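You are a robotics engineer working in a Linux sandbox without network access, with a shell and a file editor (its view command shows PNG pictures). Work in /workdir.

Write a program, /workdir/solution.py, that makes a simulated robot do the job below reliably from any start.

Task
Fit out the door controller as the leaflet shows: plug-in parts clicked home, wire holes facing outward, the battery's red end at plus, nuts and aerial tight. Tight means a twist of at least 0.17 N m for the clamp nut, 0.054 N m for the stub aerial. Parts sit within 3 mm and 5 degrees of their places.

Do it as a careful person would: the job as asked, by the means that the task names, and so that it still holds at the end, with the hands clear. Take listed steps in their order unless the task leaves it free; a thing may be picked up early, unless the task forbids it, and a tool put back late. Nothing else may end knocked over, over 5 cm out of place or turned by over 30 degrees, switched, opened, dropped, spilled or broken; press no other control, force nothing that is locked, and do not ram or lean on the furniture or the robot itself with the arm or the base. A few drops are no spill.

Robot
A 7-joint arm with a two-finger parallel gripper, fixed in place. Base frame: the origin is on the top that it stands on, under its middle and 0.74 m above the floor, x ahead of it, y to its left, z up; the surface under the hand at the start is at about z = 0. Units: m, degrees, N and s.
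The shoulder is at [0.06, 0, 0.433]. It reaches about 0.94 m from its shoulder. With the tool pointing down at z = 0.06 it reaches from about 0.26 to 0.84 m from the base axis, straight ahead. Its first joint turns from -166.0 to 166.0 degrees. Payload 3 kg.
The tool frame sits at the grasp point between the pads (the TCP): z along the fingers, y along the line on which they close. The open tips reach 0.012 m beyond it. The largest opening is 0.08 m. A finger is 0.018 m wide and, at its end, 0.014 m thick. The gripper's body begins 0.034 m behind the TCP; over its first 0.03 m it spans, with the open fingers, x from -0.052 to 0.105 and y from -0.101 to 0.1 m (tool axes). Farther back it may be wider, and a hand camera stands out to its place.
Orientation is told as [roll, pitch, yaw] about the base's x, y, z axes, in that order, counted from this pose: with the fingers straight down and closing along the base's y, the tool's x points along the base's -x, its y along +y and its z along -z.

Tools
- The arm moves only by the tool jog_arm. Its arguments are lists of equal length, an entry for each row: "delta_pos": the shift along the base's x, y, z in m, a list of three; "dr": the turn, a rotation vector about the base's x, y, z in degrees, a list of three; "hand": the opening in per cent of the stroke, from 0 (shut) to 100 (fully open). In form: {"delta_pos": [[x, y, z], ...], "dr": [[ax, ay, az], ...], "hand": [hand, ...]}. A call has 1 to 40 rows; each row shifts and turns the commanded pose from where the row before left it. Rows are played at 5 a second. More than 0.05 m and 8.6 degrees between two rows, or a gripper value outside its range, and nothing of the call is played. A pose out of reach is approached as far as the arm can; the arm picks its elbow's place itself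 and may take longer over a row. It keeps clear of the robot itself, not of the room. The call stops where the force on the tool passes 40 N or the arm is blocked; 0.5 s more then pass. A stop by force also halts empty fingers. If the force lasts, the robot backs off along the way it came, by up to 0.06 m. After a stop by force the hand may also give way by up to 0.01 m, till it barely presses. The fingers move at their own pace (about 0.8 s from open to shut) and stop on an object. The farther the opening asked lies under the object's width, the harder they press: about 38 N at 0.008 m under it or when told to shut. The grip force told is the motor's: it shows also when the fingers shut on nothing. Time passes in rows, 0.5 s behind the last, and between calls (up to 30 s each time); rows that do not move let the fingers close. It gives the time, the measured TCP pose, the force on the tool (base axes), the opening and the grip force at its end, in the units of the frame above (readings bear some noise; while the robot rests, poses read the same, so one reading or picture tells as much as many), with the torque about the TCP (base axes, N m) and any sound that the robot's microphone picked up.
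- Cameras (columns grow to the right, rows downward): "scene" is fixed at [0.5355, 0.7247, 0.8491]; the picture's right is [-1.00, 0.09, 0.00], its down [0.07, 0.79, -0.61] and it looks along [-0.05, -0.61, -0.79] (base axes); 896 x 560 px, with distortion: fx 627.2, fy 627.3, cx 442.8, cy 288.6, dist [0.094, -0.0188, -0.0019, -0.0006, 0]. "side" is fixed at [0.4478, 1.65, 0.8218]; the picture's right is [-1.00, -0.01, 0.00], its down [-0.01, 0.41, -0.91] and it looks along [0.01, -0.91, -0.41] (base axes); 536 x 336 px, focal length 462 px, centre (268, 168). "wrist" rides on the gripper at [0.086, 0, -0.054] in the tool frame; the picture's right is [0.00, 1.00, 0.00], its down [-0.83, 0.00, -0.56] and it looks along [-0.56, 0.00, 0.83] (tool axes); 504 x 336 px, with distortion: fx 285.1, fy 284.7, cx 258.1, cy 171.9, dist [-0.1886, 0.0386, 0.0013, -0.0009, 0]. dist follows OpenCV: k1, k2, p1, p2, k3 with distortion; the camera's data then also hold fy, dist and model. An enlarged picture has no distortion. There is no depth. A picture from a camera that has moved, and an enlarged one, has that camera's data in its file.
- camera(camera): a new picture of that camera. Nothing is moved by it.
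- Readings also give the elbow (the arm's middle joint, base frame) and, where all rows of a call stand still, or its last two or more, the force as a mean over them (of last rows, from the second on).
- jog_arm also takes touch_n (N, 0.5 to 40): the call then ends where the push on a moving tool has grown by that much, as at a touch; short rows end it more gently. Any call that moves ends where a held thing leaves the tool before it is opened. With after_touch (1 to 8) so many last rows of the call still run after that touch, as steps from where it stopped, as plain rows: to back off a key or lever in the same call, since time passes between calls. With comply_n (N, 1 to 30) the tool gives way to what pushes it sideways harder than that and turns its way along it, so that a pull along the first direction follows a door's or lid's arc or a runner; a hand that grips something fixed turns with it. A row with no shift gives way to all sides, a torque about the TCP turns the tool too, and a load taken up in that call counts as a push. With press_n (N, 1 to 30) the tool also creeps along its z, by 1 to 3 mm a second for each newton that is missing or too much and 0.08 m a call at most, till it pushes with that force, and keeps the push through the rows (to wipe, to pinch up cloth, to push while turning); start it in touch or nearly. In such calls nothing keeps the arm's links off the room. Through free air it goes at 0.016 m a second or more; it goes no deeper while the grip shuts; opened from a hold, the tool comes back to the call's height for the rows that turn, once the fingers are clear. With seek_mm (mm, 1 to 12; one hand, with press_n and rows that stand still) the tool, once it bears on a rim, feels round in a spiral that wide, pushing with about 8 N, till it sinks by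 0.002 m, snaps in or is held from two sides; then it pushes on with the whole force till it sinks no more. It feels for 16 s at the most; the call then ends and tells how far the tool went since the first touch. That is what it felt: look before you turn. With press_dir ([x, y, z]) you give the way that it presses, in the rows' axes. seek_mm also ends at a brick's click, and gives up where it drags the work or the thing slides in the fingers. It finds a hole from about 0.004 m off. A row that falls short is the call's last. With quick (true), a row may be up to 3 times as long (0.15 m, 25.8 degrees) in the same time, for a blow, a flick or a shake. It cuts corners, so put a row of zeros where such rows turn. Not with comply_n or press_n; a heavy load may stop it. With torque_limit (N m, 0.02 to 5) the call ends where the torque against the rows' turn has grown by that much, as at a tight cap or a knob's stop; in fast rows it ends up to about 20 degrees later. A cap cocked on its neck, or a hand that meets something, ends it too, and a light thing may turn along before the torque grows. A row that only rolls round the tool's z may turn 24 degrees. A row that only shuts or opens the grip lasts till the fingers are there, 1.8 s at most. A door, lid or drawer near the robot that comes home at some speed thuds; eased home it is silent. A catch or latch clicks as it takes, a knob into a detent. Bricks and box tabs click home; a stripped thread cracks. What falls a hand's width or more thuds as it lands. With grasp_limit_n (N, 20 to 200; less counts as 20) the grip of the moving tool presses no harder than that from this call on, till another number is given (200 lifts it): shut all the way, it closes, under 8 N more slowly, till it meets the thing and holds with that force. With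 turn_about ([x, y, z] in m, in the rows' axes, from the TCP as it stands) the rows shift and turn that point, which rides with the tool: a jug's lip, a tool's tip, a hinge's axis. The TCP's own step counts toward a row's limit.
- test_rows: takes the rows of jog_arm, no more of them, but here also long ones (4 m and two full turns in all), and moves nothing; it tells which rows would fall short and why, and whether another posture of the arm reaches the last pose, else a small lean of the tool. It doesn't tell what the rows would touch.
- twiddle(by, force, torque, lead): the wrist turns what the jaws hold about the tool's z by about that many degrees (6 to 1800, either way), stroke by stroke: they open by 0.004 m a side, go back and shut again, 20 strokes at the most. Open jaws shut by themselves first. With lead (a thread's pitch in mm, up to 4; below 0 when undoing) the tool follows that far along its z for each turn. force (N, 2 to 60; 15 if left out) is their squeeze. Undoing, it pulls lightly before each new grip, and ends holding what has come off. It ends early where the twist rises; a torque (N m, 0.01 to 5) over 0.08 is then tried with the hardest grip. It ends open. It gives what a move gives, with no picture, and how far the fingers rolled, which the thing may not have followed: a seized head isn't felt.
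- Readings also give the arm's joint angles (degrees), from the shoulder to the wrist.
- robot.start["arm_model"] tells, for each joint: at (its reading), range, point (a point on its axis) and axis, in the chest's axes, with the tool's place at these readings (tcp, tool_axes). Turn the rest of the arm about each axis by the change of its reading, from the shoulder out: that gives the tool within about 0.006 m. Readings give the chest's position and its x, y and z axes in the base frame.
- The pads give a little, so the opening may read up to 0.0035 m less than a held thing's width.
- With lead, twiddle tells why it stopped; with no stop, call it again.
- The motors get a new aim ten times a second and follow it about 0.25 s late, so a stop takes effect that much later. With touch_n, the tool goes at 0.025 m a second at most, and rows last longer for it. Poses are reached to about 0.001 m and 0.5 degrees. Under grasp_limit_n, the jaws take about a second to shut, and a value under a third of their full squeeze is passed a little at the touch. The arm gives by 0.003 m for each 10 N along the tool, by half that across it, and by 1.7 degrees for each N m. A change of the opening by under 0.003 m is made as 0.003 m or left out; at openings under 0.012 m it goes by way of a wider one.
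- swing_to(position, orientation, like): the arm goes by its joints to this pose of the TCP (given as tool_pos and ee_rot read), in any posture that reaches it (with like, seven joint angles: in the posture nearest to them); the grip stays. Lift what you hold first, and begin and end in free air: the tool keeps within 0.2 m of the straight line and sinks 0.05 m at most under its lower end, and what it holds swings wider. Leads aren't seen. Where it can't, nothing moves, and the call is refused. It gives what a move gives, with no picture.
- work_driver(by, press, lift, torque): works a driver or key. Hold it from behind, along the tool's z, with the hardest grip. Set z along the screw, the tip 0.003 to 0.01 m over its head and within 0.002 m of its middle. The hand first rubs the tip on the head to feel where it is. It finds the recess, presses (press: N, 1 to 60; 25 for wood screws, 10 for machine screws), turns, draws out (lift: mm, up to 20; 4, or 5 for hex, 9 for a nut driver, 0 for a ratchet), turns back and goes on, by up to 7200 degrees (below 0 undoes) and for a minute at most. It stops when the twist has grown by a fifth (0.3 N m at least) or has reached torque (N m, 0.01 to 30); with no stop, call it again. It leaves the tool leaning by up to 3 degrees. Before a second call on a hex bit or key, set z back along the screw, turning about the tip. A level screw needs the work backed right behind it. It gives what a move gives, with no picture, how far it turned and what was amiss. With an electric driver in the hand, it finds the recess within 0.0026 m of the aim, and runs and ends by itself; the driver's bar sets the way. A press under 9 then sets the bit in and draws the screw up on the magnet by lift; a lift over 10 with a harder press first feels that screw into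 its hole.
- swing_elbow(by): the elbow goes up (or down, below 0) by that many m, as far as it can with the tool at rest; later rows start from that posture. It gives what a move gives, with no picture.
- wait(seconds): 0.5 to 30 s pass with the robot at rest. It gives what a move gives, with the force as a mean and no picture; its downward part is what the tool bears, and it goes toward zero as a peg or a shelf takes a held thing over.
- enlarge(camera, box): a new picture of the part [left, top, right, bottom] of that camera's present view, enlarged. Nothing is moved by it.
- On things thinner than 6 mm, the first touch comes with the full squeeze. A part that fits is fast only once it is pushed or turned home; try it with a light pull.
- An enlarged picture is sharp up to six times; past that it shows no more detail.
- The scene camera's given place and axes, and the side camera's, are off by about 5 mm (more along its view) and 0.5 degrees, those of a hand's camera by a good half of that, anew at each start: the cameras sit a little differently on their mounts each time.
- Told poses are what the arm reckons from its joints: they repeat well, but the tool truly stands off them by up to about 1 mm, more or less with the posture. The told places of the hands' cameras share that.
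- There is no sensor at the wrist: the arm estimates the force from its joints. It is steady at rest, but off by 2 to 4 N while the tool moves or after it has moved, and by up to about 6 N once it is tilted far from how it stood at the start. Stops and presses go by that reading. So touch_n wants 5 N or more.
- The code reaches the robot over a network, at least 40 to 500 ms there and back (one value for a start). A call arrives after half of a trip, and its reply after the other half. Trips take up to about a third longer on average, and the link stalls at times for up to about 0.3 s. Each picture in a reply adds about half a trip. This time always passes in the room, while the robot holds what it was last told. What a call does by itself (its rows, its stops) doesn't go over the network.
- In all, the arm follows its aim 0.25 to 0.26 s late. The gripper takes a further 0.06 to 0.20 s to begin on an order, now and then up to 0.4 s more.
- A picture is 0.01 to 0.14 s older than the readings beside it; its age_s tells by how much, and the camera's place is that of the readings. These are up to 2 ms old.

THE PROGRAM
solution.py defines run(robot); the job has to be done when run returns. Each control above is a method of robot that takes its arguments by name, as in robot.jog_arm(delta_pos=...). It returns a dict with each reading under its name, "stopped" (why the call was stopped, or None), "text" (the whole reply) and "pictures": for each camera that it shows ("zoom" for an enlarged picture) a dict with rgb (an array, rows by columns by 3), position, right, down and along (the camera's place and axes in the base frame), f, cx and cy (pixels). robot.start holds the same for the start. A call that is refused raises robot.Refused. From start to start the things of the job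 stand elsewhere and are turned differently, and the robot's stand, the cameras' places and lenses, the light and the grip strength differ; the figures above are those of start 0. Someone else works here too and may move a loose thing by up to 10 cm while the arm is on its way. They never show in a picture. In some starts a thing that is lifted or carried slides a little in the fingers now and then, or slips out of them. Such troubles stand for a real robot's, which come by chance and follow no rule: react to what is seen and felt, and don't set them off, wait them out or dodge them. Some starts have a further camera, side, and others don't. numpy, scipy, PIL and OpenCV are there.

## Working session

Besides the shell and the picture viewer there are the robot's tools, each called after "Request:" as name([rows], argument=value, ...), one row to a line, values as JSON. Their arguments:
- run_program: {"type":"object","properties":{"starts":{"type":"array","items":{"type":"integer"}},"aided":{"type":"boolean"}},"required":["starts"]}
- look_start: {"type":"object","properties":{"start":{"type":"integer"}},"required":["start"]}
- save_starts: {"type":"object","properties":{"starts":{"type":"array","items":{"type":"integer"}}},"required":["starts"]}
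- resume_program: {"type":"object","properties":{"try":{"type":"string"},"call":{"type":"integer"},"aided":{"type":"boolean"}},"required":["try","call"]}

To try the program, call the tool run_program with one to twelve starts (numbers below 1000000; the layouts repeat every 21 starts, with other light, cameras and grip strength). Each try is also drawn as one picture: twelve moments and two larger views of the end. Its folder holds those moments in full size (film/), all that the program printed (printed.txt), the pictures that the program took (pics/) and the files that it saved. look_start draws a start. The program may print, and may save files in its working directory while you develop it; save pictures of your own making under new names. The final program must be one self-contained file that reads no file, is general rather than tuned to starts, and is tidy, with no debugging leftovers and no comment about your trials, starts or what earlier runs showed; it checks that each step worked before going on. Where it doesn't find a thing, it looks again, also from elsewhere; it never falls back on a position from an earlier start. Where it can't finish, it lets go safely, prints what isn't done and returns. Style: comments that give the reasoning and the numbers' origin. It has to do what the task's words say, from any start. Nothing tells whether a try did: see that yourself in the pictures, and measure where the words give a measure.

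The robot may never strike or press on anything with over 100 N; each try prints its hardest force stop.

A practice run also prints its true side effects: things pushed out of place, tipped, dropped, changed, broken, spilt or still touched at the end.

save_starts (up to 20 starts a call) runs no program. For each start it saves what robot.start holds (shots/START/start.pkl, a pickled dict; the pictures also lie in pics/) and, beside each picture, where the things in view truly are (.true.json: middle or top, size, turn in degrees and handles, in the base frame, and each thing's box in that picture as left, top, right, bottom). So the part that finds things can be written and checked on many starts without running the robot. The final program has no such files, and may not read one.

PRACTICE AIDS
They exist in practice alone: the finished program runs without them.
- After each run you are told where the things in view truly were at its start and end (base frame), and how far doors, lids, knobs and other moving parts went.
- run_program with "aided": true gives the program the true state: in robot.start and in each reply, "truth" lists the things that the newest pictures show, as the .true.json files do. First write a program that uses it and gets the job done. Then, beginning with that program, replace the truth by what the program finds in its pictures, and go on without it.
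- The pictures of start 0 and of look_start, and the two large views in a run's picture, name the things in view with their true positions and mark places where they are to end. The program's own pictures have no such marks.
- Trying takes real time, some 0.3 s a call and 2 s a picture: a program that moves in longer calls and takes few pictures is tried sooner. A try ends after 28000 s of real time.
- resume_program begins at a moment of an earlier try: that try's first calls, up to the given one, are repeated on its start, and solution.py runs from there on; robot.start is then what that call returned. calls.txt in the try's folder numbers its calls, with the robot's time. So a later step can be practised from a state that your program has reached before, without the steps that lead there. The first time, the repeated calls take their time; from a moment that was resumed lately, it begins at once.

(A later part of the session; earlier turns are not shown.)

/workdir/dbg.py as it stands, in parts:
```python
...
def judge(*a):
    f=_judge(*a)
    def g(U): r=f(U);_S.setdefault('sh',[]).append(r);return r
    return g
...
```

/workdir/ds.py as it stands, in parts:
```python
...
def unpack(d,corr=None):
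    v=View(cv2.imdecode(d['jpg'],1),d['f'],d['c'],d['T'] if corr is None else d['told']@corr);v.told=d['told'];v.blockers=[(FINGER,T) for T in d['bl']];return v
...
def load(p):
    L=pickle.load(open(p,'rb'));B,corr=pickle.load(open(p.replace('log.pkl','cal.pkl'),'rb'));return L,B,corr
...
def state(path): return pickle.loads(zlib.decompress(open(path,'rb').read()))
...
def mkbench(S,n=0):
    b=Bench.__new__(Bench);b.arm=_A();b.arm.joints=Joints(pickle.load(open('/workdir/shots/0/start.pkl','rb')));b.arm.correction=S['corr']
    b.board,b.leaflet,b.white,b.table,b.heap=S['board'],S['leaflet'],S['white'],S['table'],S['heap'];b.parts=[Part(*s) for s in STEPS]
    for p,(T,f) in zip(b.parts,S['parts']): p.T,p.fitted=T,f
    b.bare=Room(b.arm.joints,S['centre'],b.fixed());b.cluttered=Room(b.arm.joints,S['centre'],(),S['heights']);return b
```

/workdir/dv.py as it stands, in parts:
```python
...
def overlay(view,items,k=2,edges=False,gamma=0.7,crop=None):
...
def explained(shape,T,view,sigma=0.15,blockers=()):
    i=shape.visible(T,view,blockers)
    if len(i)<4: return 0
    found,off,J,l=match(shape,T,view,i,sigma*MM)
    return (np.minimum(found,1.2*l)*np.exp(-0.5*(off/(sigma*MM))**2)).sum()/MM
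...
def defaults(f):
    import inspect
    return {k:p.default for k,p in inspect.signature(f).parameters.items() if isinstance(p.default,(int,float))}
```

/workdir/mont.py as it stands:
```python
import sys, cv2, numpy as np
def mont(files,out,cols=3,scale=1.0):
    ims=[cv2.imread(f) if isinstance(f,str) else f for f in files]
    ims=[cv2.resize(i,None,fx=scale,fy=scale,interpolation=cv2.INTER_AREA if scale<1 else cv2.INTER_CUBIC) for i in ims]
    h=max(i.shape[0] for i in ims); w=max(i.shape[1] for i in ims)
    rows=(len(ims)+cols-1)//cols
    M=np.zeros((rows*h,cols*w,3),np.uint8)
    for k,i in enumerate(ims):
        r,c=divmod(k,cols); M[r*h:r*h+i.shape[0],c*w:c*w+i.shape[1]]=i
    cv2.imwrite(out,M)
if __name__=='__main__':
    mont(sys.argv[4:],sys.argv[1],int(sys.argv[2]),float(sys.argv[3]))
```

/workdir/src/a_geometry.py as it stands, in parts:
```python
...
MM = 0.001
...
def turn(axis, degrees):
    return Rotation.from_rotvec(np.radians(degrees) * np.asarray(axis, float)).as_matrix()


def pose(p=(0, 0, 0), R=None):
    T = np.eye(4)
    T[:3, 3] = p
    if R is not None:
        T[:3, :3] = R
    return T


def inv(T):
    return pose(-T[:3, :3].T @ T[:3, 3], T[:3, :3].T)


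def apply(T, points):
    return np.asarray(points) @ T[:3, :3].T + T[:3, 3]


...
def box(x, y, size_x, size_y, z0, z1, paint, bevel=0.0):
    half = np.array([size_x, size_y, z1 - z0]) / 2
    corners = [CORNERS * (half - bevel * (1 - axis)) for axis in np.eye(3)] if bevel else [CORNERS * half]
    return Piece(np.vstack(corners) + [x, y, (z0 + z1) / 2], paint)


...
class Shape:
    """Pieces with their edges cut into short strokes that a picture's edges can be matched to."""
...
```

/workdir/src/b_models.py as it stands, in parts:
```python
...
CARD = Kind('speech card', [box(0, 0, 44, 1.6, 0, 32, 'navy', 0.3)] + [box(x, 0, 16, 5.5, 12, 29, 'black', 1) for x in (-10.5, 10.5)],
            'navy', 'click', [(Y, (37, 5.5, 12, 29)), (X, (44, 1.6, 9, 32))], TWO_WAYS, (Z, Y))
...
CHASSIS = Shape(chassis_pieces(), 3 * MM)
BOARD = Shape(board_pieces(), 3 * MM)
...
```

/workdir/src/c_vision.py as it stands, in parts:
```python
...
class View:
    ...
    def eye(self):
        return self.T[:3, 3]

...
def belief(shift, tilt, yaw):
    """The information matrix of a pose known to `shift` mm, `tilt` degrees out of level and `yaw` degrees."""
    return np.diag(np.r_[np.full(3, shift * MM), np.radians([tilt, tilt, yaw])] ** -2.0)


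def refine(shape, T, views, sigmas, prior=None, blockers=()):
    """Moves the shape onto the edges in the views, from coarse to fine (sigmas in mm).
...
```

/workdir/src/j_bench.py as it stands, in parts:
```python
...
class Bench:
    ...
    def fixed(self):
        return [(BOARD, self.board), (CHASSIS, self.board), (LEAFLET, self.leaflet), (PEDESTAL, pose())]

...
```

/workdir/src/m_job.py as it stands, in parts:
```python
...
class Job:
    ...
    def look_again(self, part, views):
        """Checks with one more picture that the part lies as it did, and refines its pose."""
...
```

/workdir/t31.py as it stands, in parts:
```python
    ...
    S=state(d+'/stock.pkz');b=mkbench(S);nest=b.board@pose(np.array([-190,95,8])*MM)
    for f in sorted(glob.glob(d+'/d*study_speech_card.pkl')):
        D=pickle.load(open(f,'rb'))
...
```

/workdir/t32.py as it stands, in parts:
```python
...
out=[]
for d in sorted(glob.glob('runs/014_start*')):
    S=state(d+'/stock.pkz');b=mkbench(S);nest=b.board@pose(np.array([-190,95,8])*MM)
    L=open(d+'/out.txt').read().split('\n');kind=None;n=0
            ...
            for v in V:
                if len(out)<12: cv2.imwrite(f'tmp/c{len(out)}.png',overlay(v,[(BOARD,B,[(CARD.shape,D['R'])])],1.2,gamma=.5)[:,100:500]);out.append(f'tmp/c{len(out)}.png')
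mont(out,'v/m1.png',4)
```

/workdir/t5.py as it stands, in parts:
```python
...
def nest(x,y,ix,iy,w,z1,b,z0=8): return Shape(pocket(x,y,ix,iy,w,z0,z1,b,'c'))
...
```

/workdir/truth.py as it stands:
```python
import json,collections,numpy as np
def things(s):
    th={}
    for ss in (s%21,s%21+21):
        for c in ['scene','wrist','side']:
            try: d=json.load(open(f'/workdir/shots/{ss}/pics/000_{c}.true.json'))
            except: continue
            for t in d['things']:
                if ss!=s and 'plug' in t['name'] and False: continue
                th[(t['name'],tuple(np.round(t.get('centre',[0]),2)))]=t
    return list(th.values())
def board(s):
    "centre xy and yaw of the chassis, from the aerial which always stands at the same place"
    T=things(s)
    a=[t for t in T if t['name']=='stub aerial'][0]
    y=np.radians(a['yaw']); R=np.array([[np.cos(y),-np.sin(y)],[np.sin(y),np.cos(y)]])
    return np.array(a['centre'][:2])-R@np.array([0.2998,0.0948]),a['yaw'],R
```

View /workdir/v/m1.png

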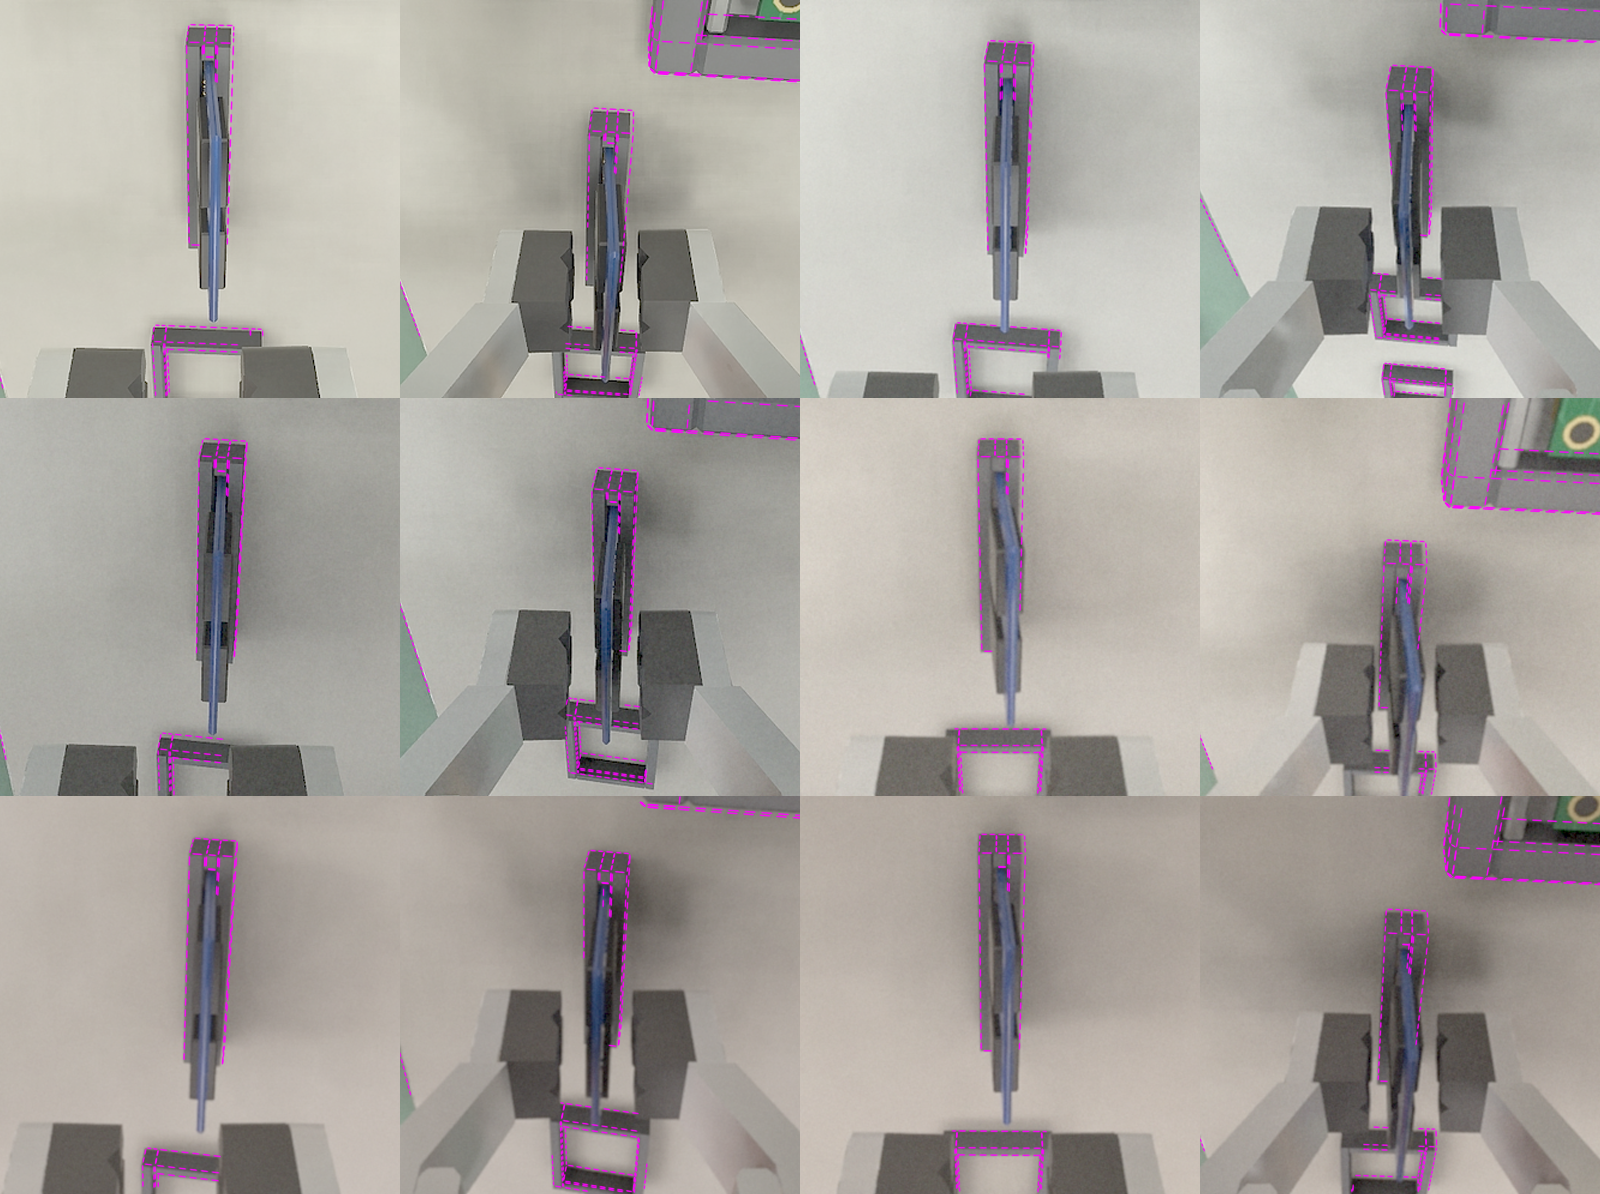

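```bash
cd /workdir && cat > t33.py <<'EOF'
from ds import *
from mont import mont
def make(L=44.,H=31.6,t=1.6,cx=10.5,w=16.,z0=12.,z1=28.,T=5.4,b1=.6,b2=.7):
    return Shape([box(0,0,L,t,0,H,'navy',b1)]+[box(x,0,w,T,z0,z1,'black',b2) for x in(-cx,cx)])
items=[]
for d in sorted(glob.glob('runs/014_start*')):
    S=state(d+'/stock.pkz');b=mkbench(S);nest=b.board@pose(np.array([-190,95,8])*MM)
    fs=[]
    for f in sorted(glob.glob(d+'/d*study_speech_card.pkl'))[:2]:
        D=pickle.load(open(f,'rb'))
        if np.linalg.norm(D['T'][:3,3]-nest[:3,3])<.005: fs+=D['views'][:2] if not fs else D['views'][2:]
    for f in sorted(glob.glob(d+'/d*look_again.pkl')):
        D=pickle.load(open(f,'rb'))
        if np.linalg.norm(D['T'][:3,3]-nest[:3,3])<.005 and len(D['views'])==2: fs+=D['views'];break
    for v in fs:
        v=unpack(v)
        B=refine(BOARD,b.board,[v],(1.2,1,.8,.6,.4,.3,.3,.25,.2),(b.board,belief(.7,.02,.02)),[(CARD.shape,nest),(CHASSIS,b.board)])[0]
        v.blockers=v.blockers+[(BOARD,B)];items.append([d,B@inv(b.board)@nest,v])
par=defaults(make)
def fitT(sh,N,v):
    A=np.kron(np.eye(2),N[:3,:3]);I=A@np.diag((np.array([.2,.2,.1,4,.1,.3])*np.repeat([MM,np.pi/180],3))**-2)@A.T
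    c=[refine(sh,N@pose(R=turn(X,a)),[v],(.6,.5,.4,.3,.25,.2),(N,I))[0] for a in(-3,3)]
    return max(c,key=lambda T:explained(sh,T,v,.2))
Ts=[fitT(make(**par),N,v) for d,N,v in items]
def score(p):
    sh=make(**p);return sum(explained(sh,T,v,.2) for T,(d,N,v) in zip(Ts,items))
for it in range(3):
    for k in par:
        vals=[par[k]+e for e in((-.6,-.3,0,.3,.6) if it<2 else(-.2,-.1,0,.1,.2)) if not(k=='b1' and not .05<par[k]+e<par['t']/2-.02) and not(k=='t' and par[k]+e<2*par['b1']+.04) and par[k]+e>.05]
        sc=[score({**par,k:x}) for x in vals];par[k]=vals[int(np.argmax(sc))]
    print({k:round(x,2) for k,x in par.items()},round(max(sc)))
    Ts=[fitT(make(**par),N,v) for d,N,v in items]
out=[]
for T,(d,N,v) in list(zip(Ts,items))[:12]:
    im=overlay(v,[(make(**par),T)],3,gamma=.5,crop=(apply(T,CARD.shape.middle),.03));cv2.imwrite(f'tmp/c{len(out)}.png',cv2.resize(im,(420,420)));out.append(f'tmp/c{len(out)}.png')
mont(out,'v/m1.png',4)
EOF
time OMP_NUM_THREADS=1 python3 t33.py
```

```text
{'L': 44.0, 'H': 31.3, 't': 1.9, 'cx': 10.5, 'w': 16.3, 'z0': 12.3, 'z1': 28.0, 'T': 5.1, 'b1': 0.6, 'b2': 0.7} 2789
{'L': 44.0, 'H': 31.3, 't': 1.9, 'cx': 10.5, 'w': 16.3, 'z0': 12.3, 'z1': 28.0, 'T': 5.1, 'b1': 0.6, 'b2': 0.7} 2885
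{'L': 44.0, 'H': 31.3, 't': 1.9, 'cx': 10.4, 'w': 16.3, 'z0': 12.4, 'z1': 28.0, 'T': 5.1, 'b1': 0.6, 'b2': 0.7} 2889
real	0m32.179s
user	0m31.499s
sys	0m0.191s
```

View /workdir/v/m1.png

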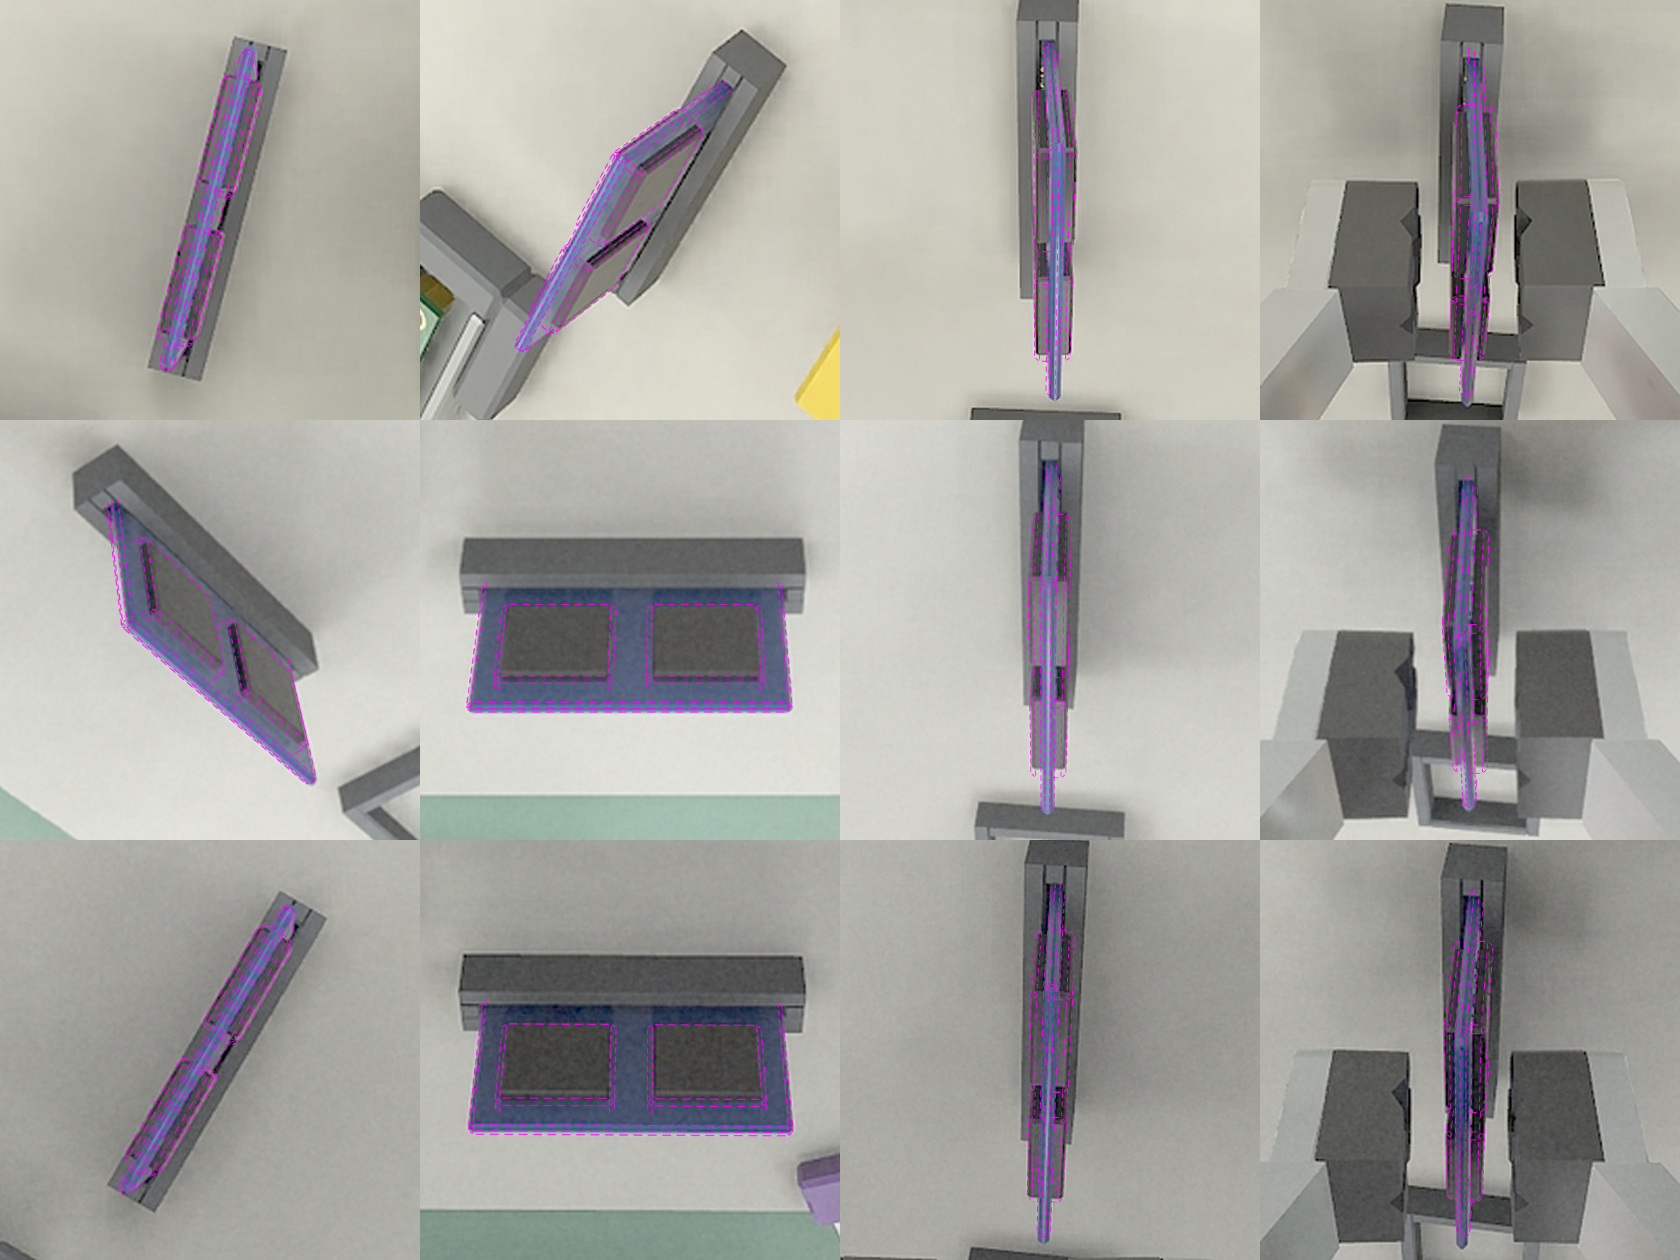

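```bash
cd /workdir && cat > t34.py <<'EOF'
from ds import *
def make(L=44.,H=31.5,t=1.7,cx=10.4,w=16.2,z0=12.2,z1=27.6,T=5.2,b1=.55,b2=.7):
    return Shape([box(0,0,L,t,0,H,'navy',b1)]+[box(x,0,w,T,z0,z1,'black',b2) for x in(-cx,cx)])
for d in sorted(glob.glob('runs/014_start*')):
    S=state(d+'/stock.pkz');b=mkbench(S);nest=b.board@pose(np.array([-190,95,8])*MM)
    for f in sorted(glob.glob(d+'/d*look_again.pkl')):
        D=pickle.load(open(f,'rb'))
        if np.linalg.norm(D['T'][:3,3]-nest[:3,3])<.005 and len(D['views'])==2: break
    V=[unpack(v) for v in D['views']]
    B=refine(BOARD,b.board,V,(1.2,1,.8,.6,.4,.3,.3,.25),(b.board,belief(.7,.02,.02)),[(CARD.shape,D['R']),(CHASSIS,b.board)])[0];N=B@inv(b.board)@nest
    prior = np.diag(np.r_[2 * MM, 2 * MM, 0.4 * MM, np.radians([0.8, 0.8, 3])] ** -2.0)
    r=[]
    for sh in (CARD.shape,make(),make(z1=27),make(H=31,z1=27)):
        A=np.kron(np.eye(2),N[:3,:3]);I=A@np.diag((np.array([2,1,.4,4,.8,2])*np.repeat([MM,np.pi/180],3))**-2)@A.T
        T=refine(sh,nest,V,(1.5, 1.2, 1, 0.8, 0.6, 0.5, 0.4, 0.3, 0.3),(nest,I),b.fixed())[0]
        CARD.shape,old=sh,CARD.shape
        r.append(f"{((inv(N)@T)[:3,3]*1e3).round(1)} {judge(CARD,T,V[-1],S['white'],b.fixed())(T)[0]:.2f}");CARD.shape=old
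    print(d[9:],*r)
EOF
time OMP_NUM_THREADS=1 python3 t34.py; cat src/h_parts.py
```

```text
start1 [ 1.5 -0.8  0.7] 0.47 [ 0.4 -0.7  0.8] 0.49 [-0.  -0.5  0.8] 0.50 [-0.1 -0.5  0.8] 0.49
start15 [ 0.8 -0.4  0. ] 0.42 [ 0.1 -0.2  0.1] 0.44 [-0.2 -0.1  0.2] 0.46 [-0.2 -0.1  0.2] 0.45
start16 [ 0.  -0.5  0.7] 0.38 [-0.3 -0.4  0.6] 0.37 [-0.5 -0.3  0.7] 0.40 [-0.4 -0.5  0.7] 0.40
start17 [ 1.4 -0.9  0.5] 0.46 [ 1.1 -0.4  0.5] 0.51 [ 0.4 -0.5  0.6] 0.49 [ 0.6 -0.6  0.6] 0.49
start18 [ 2.6 -1.7  0.6] 0.42 [ 1.7 -1.4  0.6] 0.45 [ 1.  -1.2  0.7] 0.46 [ 1.1 -1.   0.7] 0.44
start2 [1.6 0.6 0.3] 0.43 [0.9 0.3 0.3] 0.44 [0.7 0.4 0.3] 0.43 [0.6 0.3 0.3] 0.42
start5 [-2.4  1.3  1.1] 0.42 [-1.4  0.9  1. ] 0.44 [-1.   0.9  1. ] 0.46 [-0.9  0.9  1. ] 0.46
start8 [-3.3  0.3  1.1] 0.41 [-2.   0.1  1.1] 0.42 [-1.5 -0.1  1.2] 0.41 [-1.4  0.1  1.2] 0.40


# ---------------------------------------------------------------- telling how a part lies

TURNS = 8  # directions that an edge in a picture is sorted into


def shades(rgb):
    """Brightness, redness and greenness as logarithms, so that shade changes the first alone."""
    r, g, b = np.moveaxis(np.log(np.asarray(rgb, np.float32) + 0.04), -1, 0)
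    return np.stack([(r + g + b) / 3, (r - b) / 2, (2 * g - r - b) / 3], -1)


def misfit(shade, paint):
    """Half the squared number of standard deviations by which pixels differ from a paint."""
    mean = shades(COLOURS[paint])
    d = shade - mean
    spread = 0.03 + 0.22 * np.hypot(mean[1], mean[2]) + 0.02 * np.maximum(-shade[..., 0], 0)
    light = np.maximum(d[..., 0] - 0.2, 0) + np.maximum(-0.65 - d[..., 0], 0)
    return 0.5 * ((d[..., 1] ** 2 + d[..., 2] ** 2) / spread ** 2 + (light / 0.15) ** 2) + np.log(spread / 0.03)


def backdrop(view, white, things, margin):
    """A picture's shades, and how badly each pixel fits the mat and the known things that lie within `margin` pixels of it."""
    shade = shades(cv2.GaussianBlur(view.rgb.astype(np.float32), (0, 0), 1.0) / white)
    masks = {}
    for shape, T in things:
        centres = apply(T, shape.centres)
        reach = shape.radii * view.f / np.maximum((centres - view.eye) @ view.T[:3, 2] - shape.radii, 1e-3)
        for k in np.flatnonzero((np.abs(view.project(centres) - view.size / 2) < view.size / 2 + 2 * reach[:, None]).all(1)):
            piece = shape.pieces[k]
            mask = masks.setdefault(piece.paint, np.zeros(shade.shape[:2], np.uint8))
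            cv2.fillConvexPoly(mask, outline(view, apply(T, piece.corners)), 1, shift=4)
    # Whatever fits nothing that is known, such as cloth or print, counts as three standard deviations off.
    ground = np.minimum(misfit(shade, 'mat'), 5)
    for paint, mask in masks.items():
        near = cv2.dilate(mask, np.ones((2 * int(margin) + 1,) * 2, np.uint8)) > 0
        ground[near] = np.minimum(ground[near], misfit(shade[near], paint))
    return shade, ground


def likeness(shade, ground, paint):
    """From -1 to 1, how much better a paint explains each pixel than what is known to be there."""
    return np.clip((ground - misfit(shade, paint)) / 3, -1, 1).astype(np.float32)


class Sheet:
    """One picture as layers that tell how well an edge of some direction, or some paint, fits each pixel."""

    def __init__(self, view, white, things, shape, point):
        self.view, self.shape, self.scale = view, shape, view.scale(point) * MM
        shade, ground = backdrop(view, white, things, 1.5 * self.scale)
        self.paints = np.unique(shape.skin[2])
        self.colours = [likeness(shade, ground, PAINTS[k]) for k in self.paints]
        place, normal, weight = view.edges
        direction = np.arctan2(normal[:, 1], normal[:, 0]) / np.pi * TURNS
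        self.distances = []
        for k in range(TURNS):
            u, v = place[(np.abs((direction - k + TURNS / 2) % TURNS - TURNS / 2) < 0.85) & (weight > 0.3)].round().astype(int).T
            empty = np.ones(view.rgb.shape[:2], np.uint8)
            empty[v, u] = 0
            self.distances.append(cv2.distanceTransform(empty, cv2.DIST_L2, 3) / self.scale)

    def blur(self, sigma):
        """Makes the layers forgive about sigma mm."""
        edges = [np.exp(-0.5 * (d / max(sigma, 1 / self.scale)) ** 2) - 0.3 for d in self.distances]
        colours = [cv2.GaussianBlur(c, (0, 0), max(0.5 * sigma * self.scale, 0.5)) for c in self.colours]
        self.layers = np.array(edges + colours, np.float32).ravel()

    def probes(self, T, blockers=()):
        """Points on the shape in sight, the layer that each has to match, and its weight (mm of edge, or mm2 / 3 of face)."""
        shape, view = self.shape, self.view
        i = shape.visible(T, view, blockers)
        span = (view.project(apply(T, shape.points[i] + shape.strokes[i] / 2))
                - view.project(apply(T, shape.points[i] - shape.strokes[i] / 2)))
        direction = np.round(np.arctan2(span[:, 0], -span[:, 1]) / np.pi * TURNS).astype(int) % TURNS
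        # Edges that lie side by side, as those of a bevel do, share one line in the picture.
        length = np.linalg.norm(span, axis=1) / self.scale
        key = np.c_[view.project(apply(T, shape.points[i])) / self.scale, 9 * direction]
        a, b = cKDTree(key).query_pairs(3.0, output_type='ndarray').T
        kin = np.exp(-0.5 * ((key[a] - key[b]) ** 2).sum(1) / 1.2 ** 2)
        crowd = length + np.bincount(np.r_[a, b], np.r_[kin * length[b], kin * length[a]], len(i))
        length = length / np.maximum(crowd / 3, 1)
        points, normals, paints, area = shape.skin
        facing = (normals * unit(apply(inv(T), view.eye) - points)).sum(1)
        j = shape.unhidden(points, np.flatnonzero(facing > 0.05), T, view, blockers)
        return (np.vstack([shape.points[i], points[j]]), np.r_[direction, TURNS + np.searchsorted(self.paints, paints[j])],
                np.r_[length, facing[j] * area / MM ** 2 / 3].astype(np.float32))

    def score(self, probes, T, shifts=np.zeros((1, 3))):
        """The match at each of the poses T, each of them moved by each of the shifts."""
        points, layer, weight = probes
        middle = apply(T[0], self.shape.middle)
        width, height = self.view.size
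        moves = (self.view.project(middle + shifts) - self.view.project(middle)).round().astype(int) @ [1, width]
        cells = (self.view.project(place(T, points)) + 0.5).astype(int) @ [1, width] + layer * width * height
        return self.layers.take(cells[:, None] + moves[:, None], mode='clip') @ weight

    def shares(self, probes, T):
        """The share of the shape's edges in sight that the picture shows, and the mean likeness of its faces."""
        points, layer, weight = probes
        sums = [self.score((points, layer, weight * part / max((weight * part).sum(), 1e-6)), T[None])[0, 0] for part in (layer < TURNS, layer >= TURNS)]
        return np.add(sums, [0.3, 0])


def upright(up):
    """A rotation that brings the direction `up` to the top."""
    return turn(unit(np.cross(up, Z)) if abs(up[2]) < 1 - 1e-12 else X, np.degrees(np.arccos(np.clip(up[2], -1, 1))))


def turned_apart(kind, A, B):
    """The angle between two attitudes of a part, not counting turns that leave it as it was."""
    cosines = [(np.trace(A[:3, :3].T @ B[:3, :3] @ S[:3, :3]) - 1) / 2 for S in kind.same]
    return np.degrees(np.arccos(np.clip(max(cosines), -1, 1)))


@functools.cache
def attitudes(kind):
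    """The different ways in which a part can lie on level ground, 15 degrees apart."""
    found = []
    for up, yaw in itertools.product(kind.rests, range(0, 360, 15)):
        R = turn(Z, yaw) @ upright(up)
        if all(turned_apart(kind, R, other) > 5 for other in found):
            found.append(R)
    return found


def grounded(shape, T, z):
    """The poses T raised or lowered until the shape's lowest corner is at the height z."""
    return shifted(T, Z * (z - (shape.corners @ T[..., 2, :3, None])[..., 0].min(-1) - T[..., 2, 3])[..., None])


def righted(kind, T):
    """The pose turned about the part's middle until the side that is most nearly up is quite so."""
    up = T[:3, :3].T @ Z
    if kind.same is ALL_ROUND and abs(up[2]) < 0.7:
        side = unit(up * [1, 1, 0])
    else:
        side = np.sign(up) * (np.abs(up) == np.abs(up).max())
    R = upright(T[:3, :3] @ side) @ T[:3, :3]
    return pose(apply(T, kind.shape.middle) - R @ kind.shape.middle, R)


def best_distinct(kind, scored, count, angle):
    """The best few of (score, pose) that are different from each other."""
    kept = []
    for score, T in sorted(scored, key=lambda s: -s[0]):
        middle = apply(T, kind.shape.middle)
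        if len(kept) < count and all(turned_apart(kind, T, U) > angle or np.linalg.norm(apply(U, kind.shape.middle) - middle) > angle * 0.3 * MM
                                     for _, U in kept):
            kept.append((score, T))
    return kept


def interpret(kind, views, white, things, seeds, shifts):
    """Tries the poses `seeds`, each moved by each of the shifts, on the views.

    Gives the best pose, its score, its lead over the best other pose, and its shares of edges and paint found.
    """
    shape, rng = kind.shape, np.random.default_rng(0)
    sheets = [Sheet(view, white, things, shape, apply(seeds[0], shape.middle)) for view in views]
    scored = []
    for sheet in sheets:
        sheet.blur(2.0)
    for T in seeds:
        scores = sum(sheet.score([p[::2] for p in sheet.probes(T)], T[None], shifts)[0] for sheet in sheets)
        scored.append((scores.max(), shifted(T, shifts[scores.argmax()])))
    # The best of them are shaken about, which also finds a part that leans on something.
    for sigma, count, angle in ((1.5, 10, 20), (1.0, 7, 12), (0.7, 5, 8)):
        for sheet in sheets:
            sheet.blur(sigma)
        seeds, scored = best_distinct(kind, scored, count, angle), []
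        for _, T in seeds:
            probes = [sheet.probes(T) for sheet in sheets]
            for size in (5, 3, 2):
                turns = Rotation.from_rotvec(rng.normal(size=(60, 3)) * np.radians(size * sigma)).as_matrix()
                tries = np.tile(T, (61, 1, 1))
                tries[1:, :3, :3] = turns @ T[:3, :3]
                tries[1:, :3, 3] = apply(T, shape.middle) - tries[1:, :3, :3] @ shape.middle + rng.normal(size=(60, 3)) * size * sigma * 0.15 * MM
                scores = sum(sheet.score(p, tries)[:, 0] for sheet, p in zip(sheets, probes))
                T = tries[scores.argmax()]
            scored.append((scores.max(), T))
    for sheet in sheets:
        sheet.blur(0.4)
    seeds, scored = best_distinct(kind, scored, 4, 8), []
    for _, T in seeds:
        T = refine(shape, T, views, (1, 0.8, 0.6, 0.5, 0.4, 0.3, 0.3, 0.25, 0.25), blockers=things)[0]
        scored.append((sum(sheet.score(sheet.probes(T, things), T[None])[0, 0] for sheet in sheets), T))
    (score, T), *others = best_distinct(kind, scored, 2, 25)
    # Most parts lie flat on the table or the board, which is believed if it explains the views nearly as well.
    flat = righted(kind, T)
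    foot = apply(flat, shape.corners)[:, 2].min()
    ground = BOARD_TOP * MM * (foot > BOARD_TOP * MM / 2)
    if apart(flat, T)[1] < 9 and abs(foot - ground) < 0.003:
        flat = grounded(shape, flat, ground)
        tight = np.diag(np.r_[3 * MM, 3 * MM, 0.01 * MM, np.radians([0.02, 0.02, 5])] ** -2.0)
        flat = refine(shape, flat, views, (0.8, 0.6, 0.4, 0.3, 0.25), (flat, tight), things)[0]
        if sum(sheet.score(sheet.probes(flat, things), flat[None])[0, 0] for sheet in sheets) > score - 22 * len(views):
            T = flat
    lead = score - others[0][0] if others else np.inf
    return T, score, lead, np.mean([sheet.shares(sheet.probes(T, things), T) for sheet in sheets], 0)


def lying_near(kind, point, levels, reach=0.015):
    """Seeds and shifts for a part that lies within `reach` of a point, on one of the levels."""
    shape = kind.shape
    seeds = [pose(np.r_[(point - R @ shape.middle)[:2], -(shape.corners @ R[2]).min()], R) for R in attitudes(kind)]
    span = np.linspace(-1, 1, 11) * reach * max(1, shape.radius / 0.03)
    return seeds, np.array(list(itertools.product(span, span, levels)))


def whiteness(views, board):
    """The kit board's colour as the camera shows it."""
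    spots = apply(board, np.array([(x, y, BOARD_TOP) for x in range(-380, 390, 10) for y in range(-105, 150, 10) if abs(x) > 160 or y > 100]) * MM)
    colours = []
    for view in views:
        u, v = view.project(spots[view.shows(spots)]).round().astype(int).T
        colours.append(view.rgb[v, u][uncovered(view)[v, u] > 0])
    return np.median(np.vstack(colours), 0).astype(np.float32)
real	0m6.881s
user	0m6.419s
sys	0m0.417s
```

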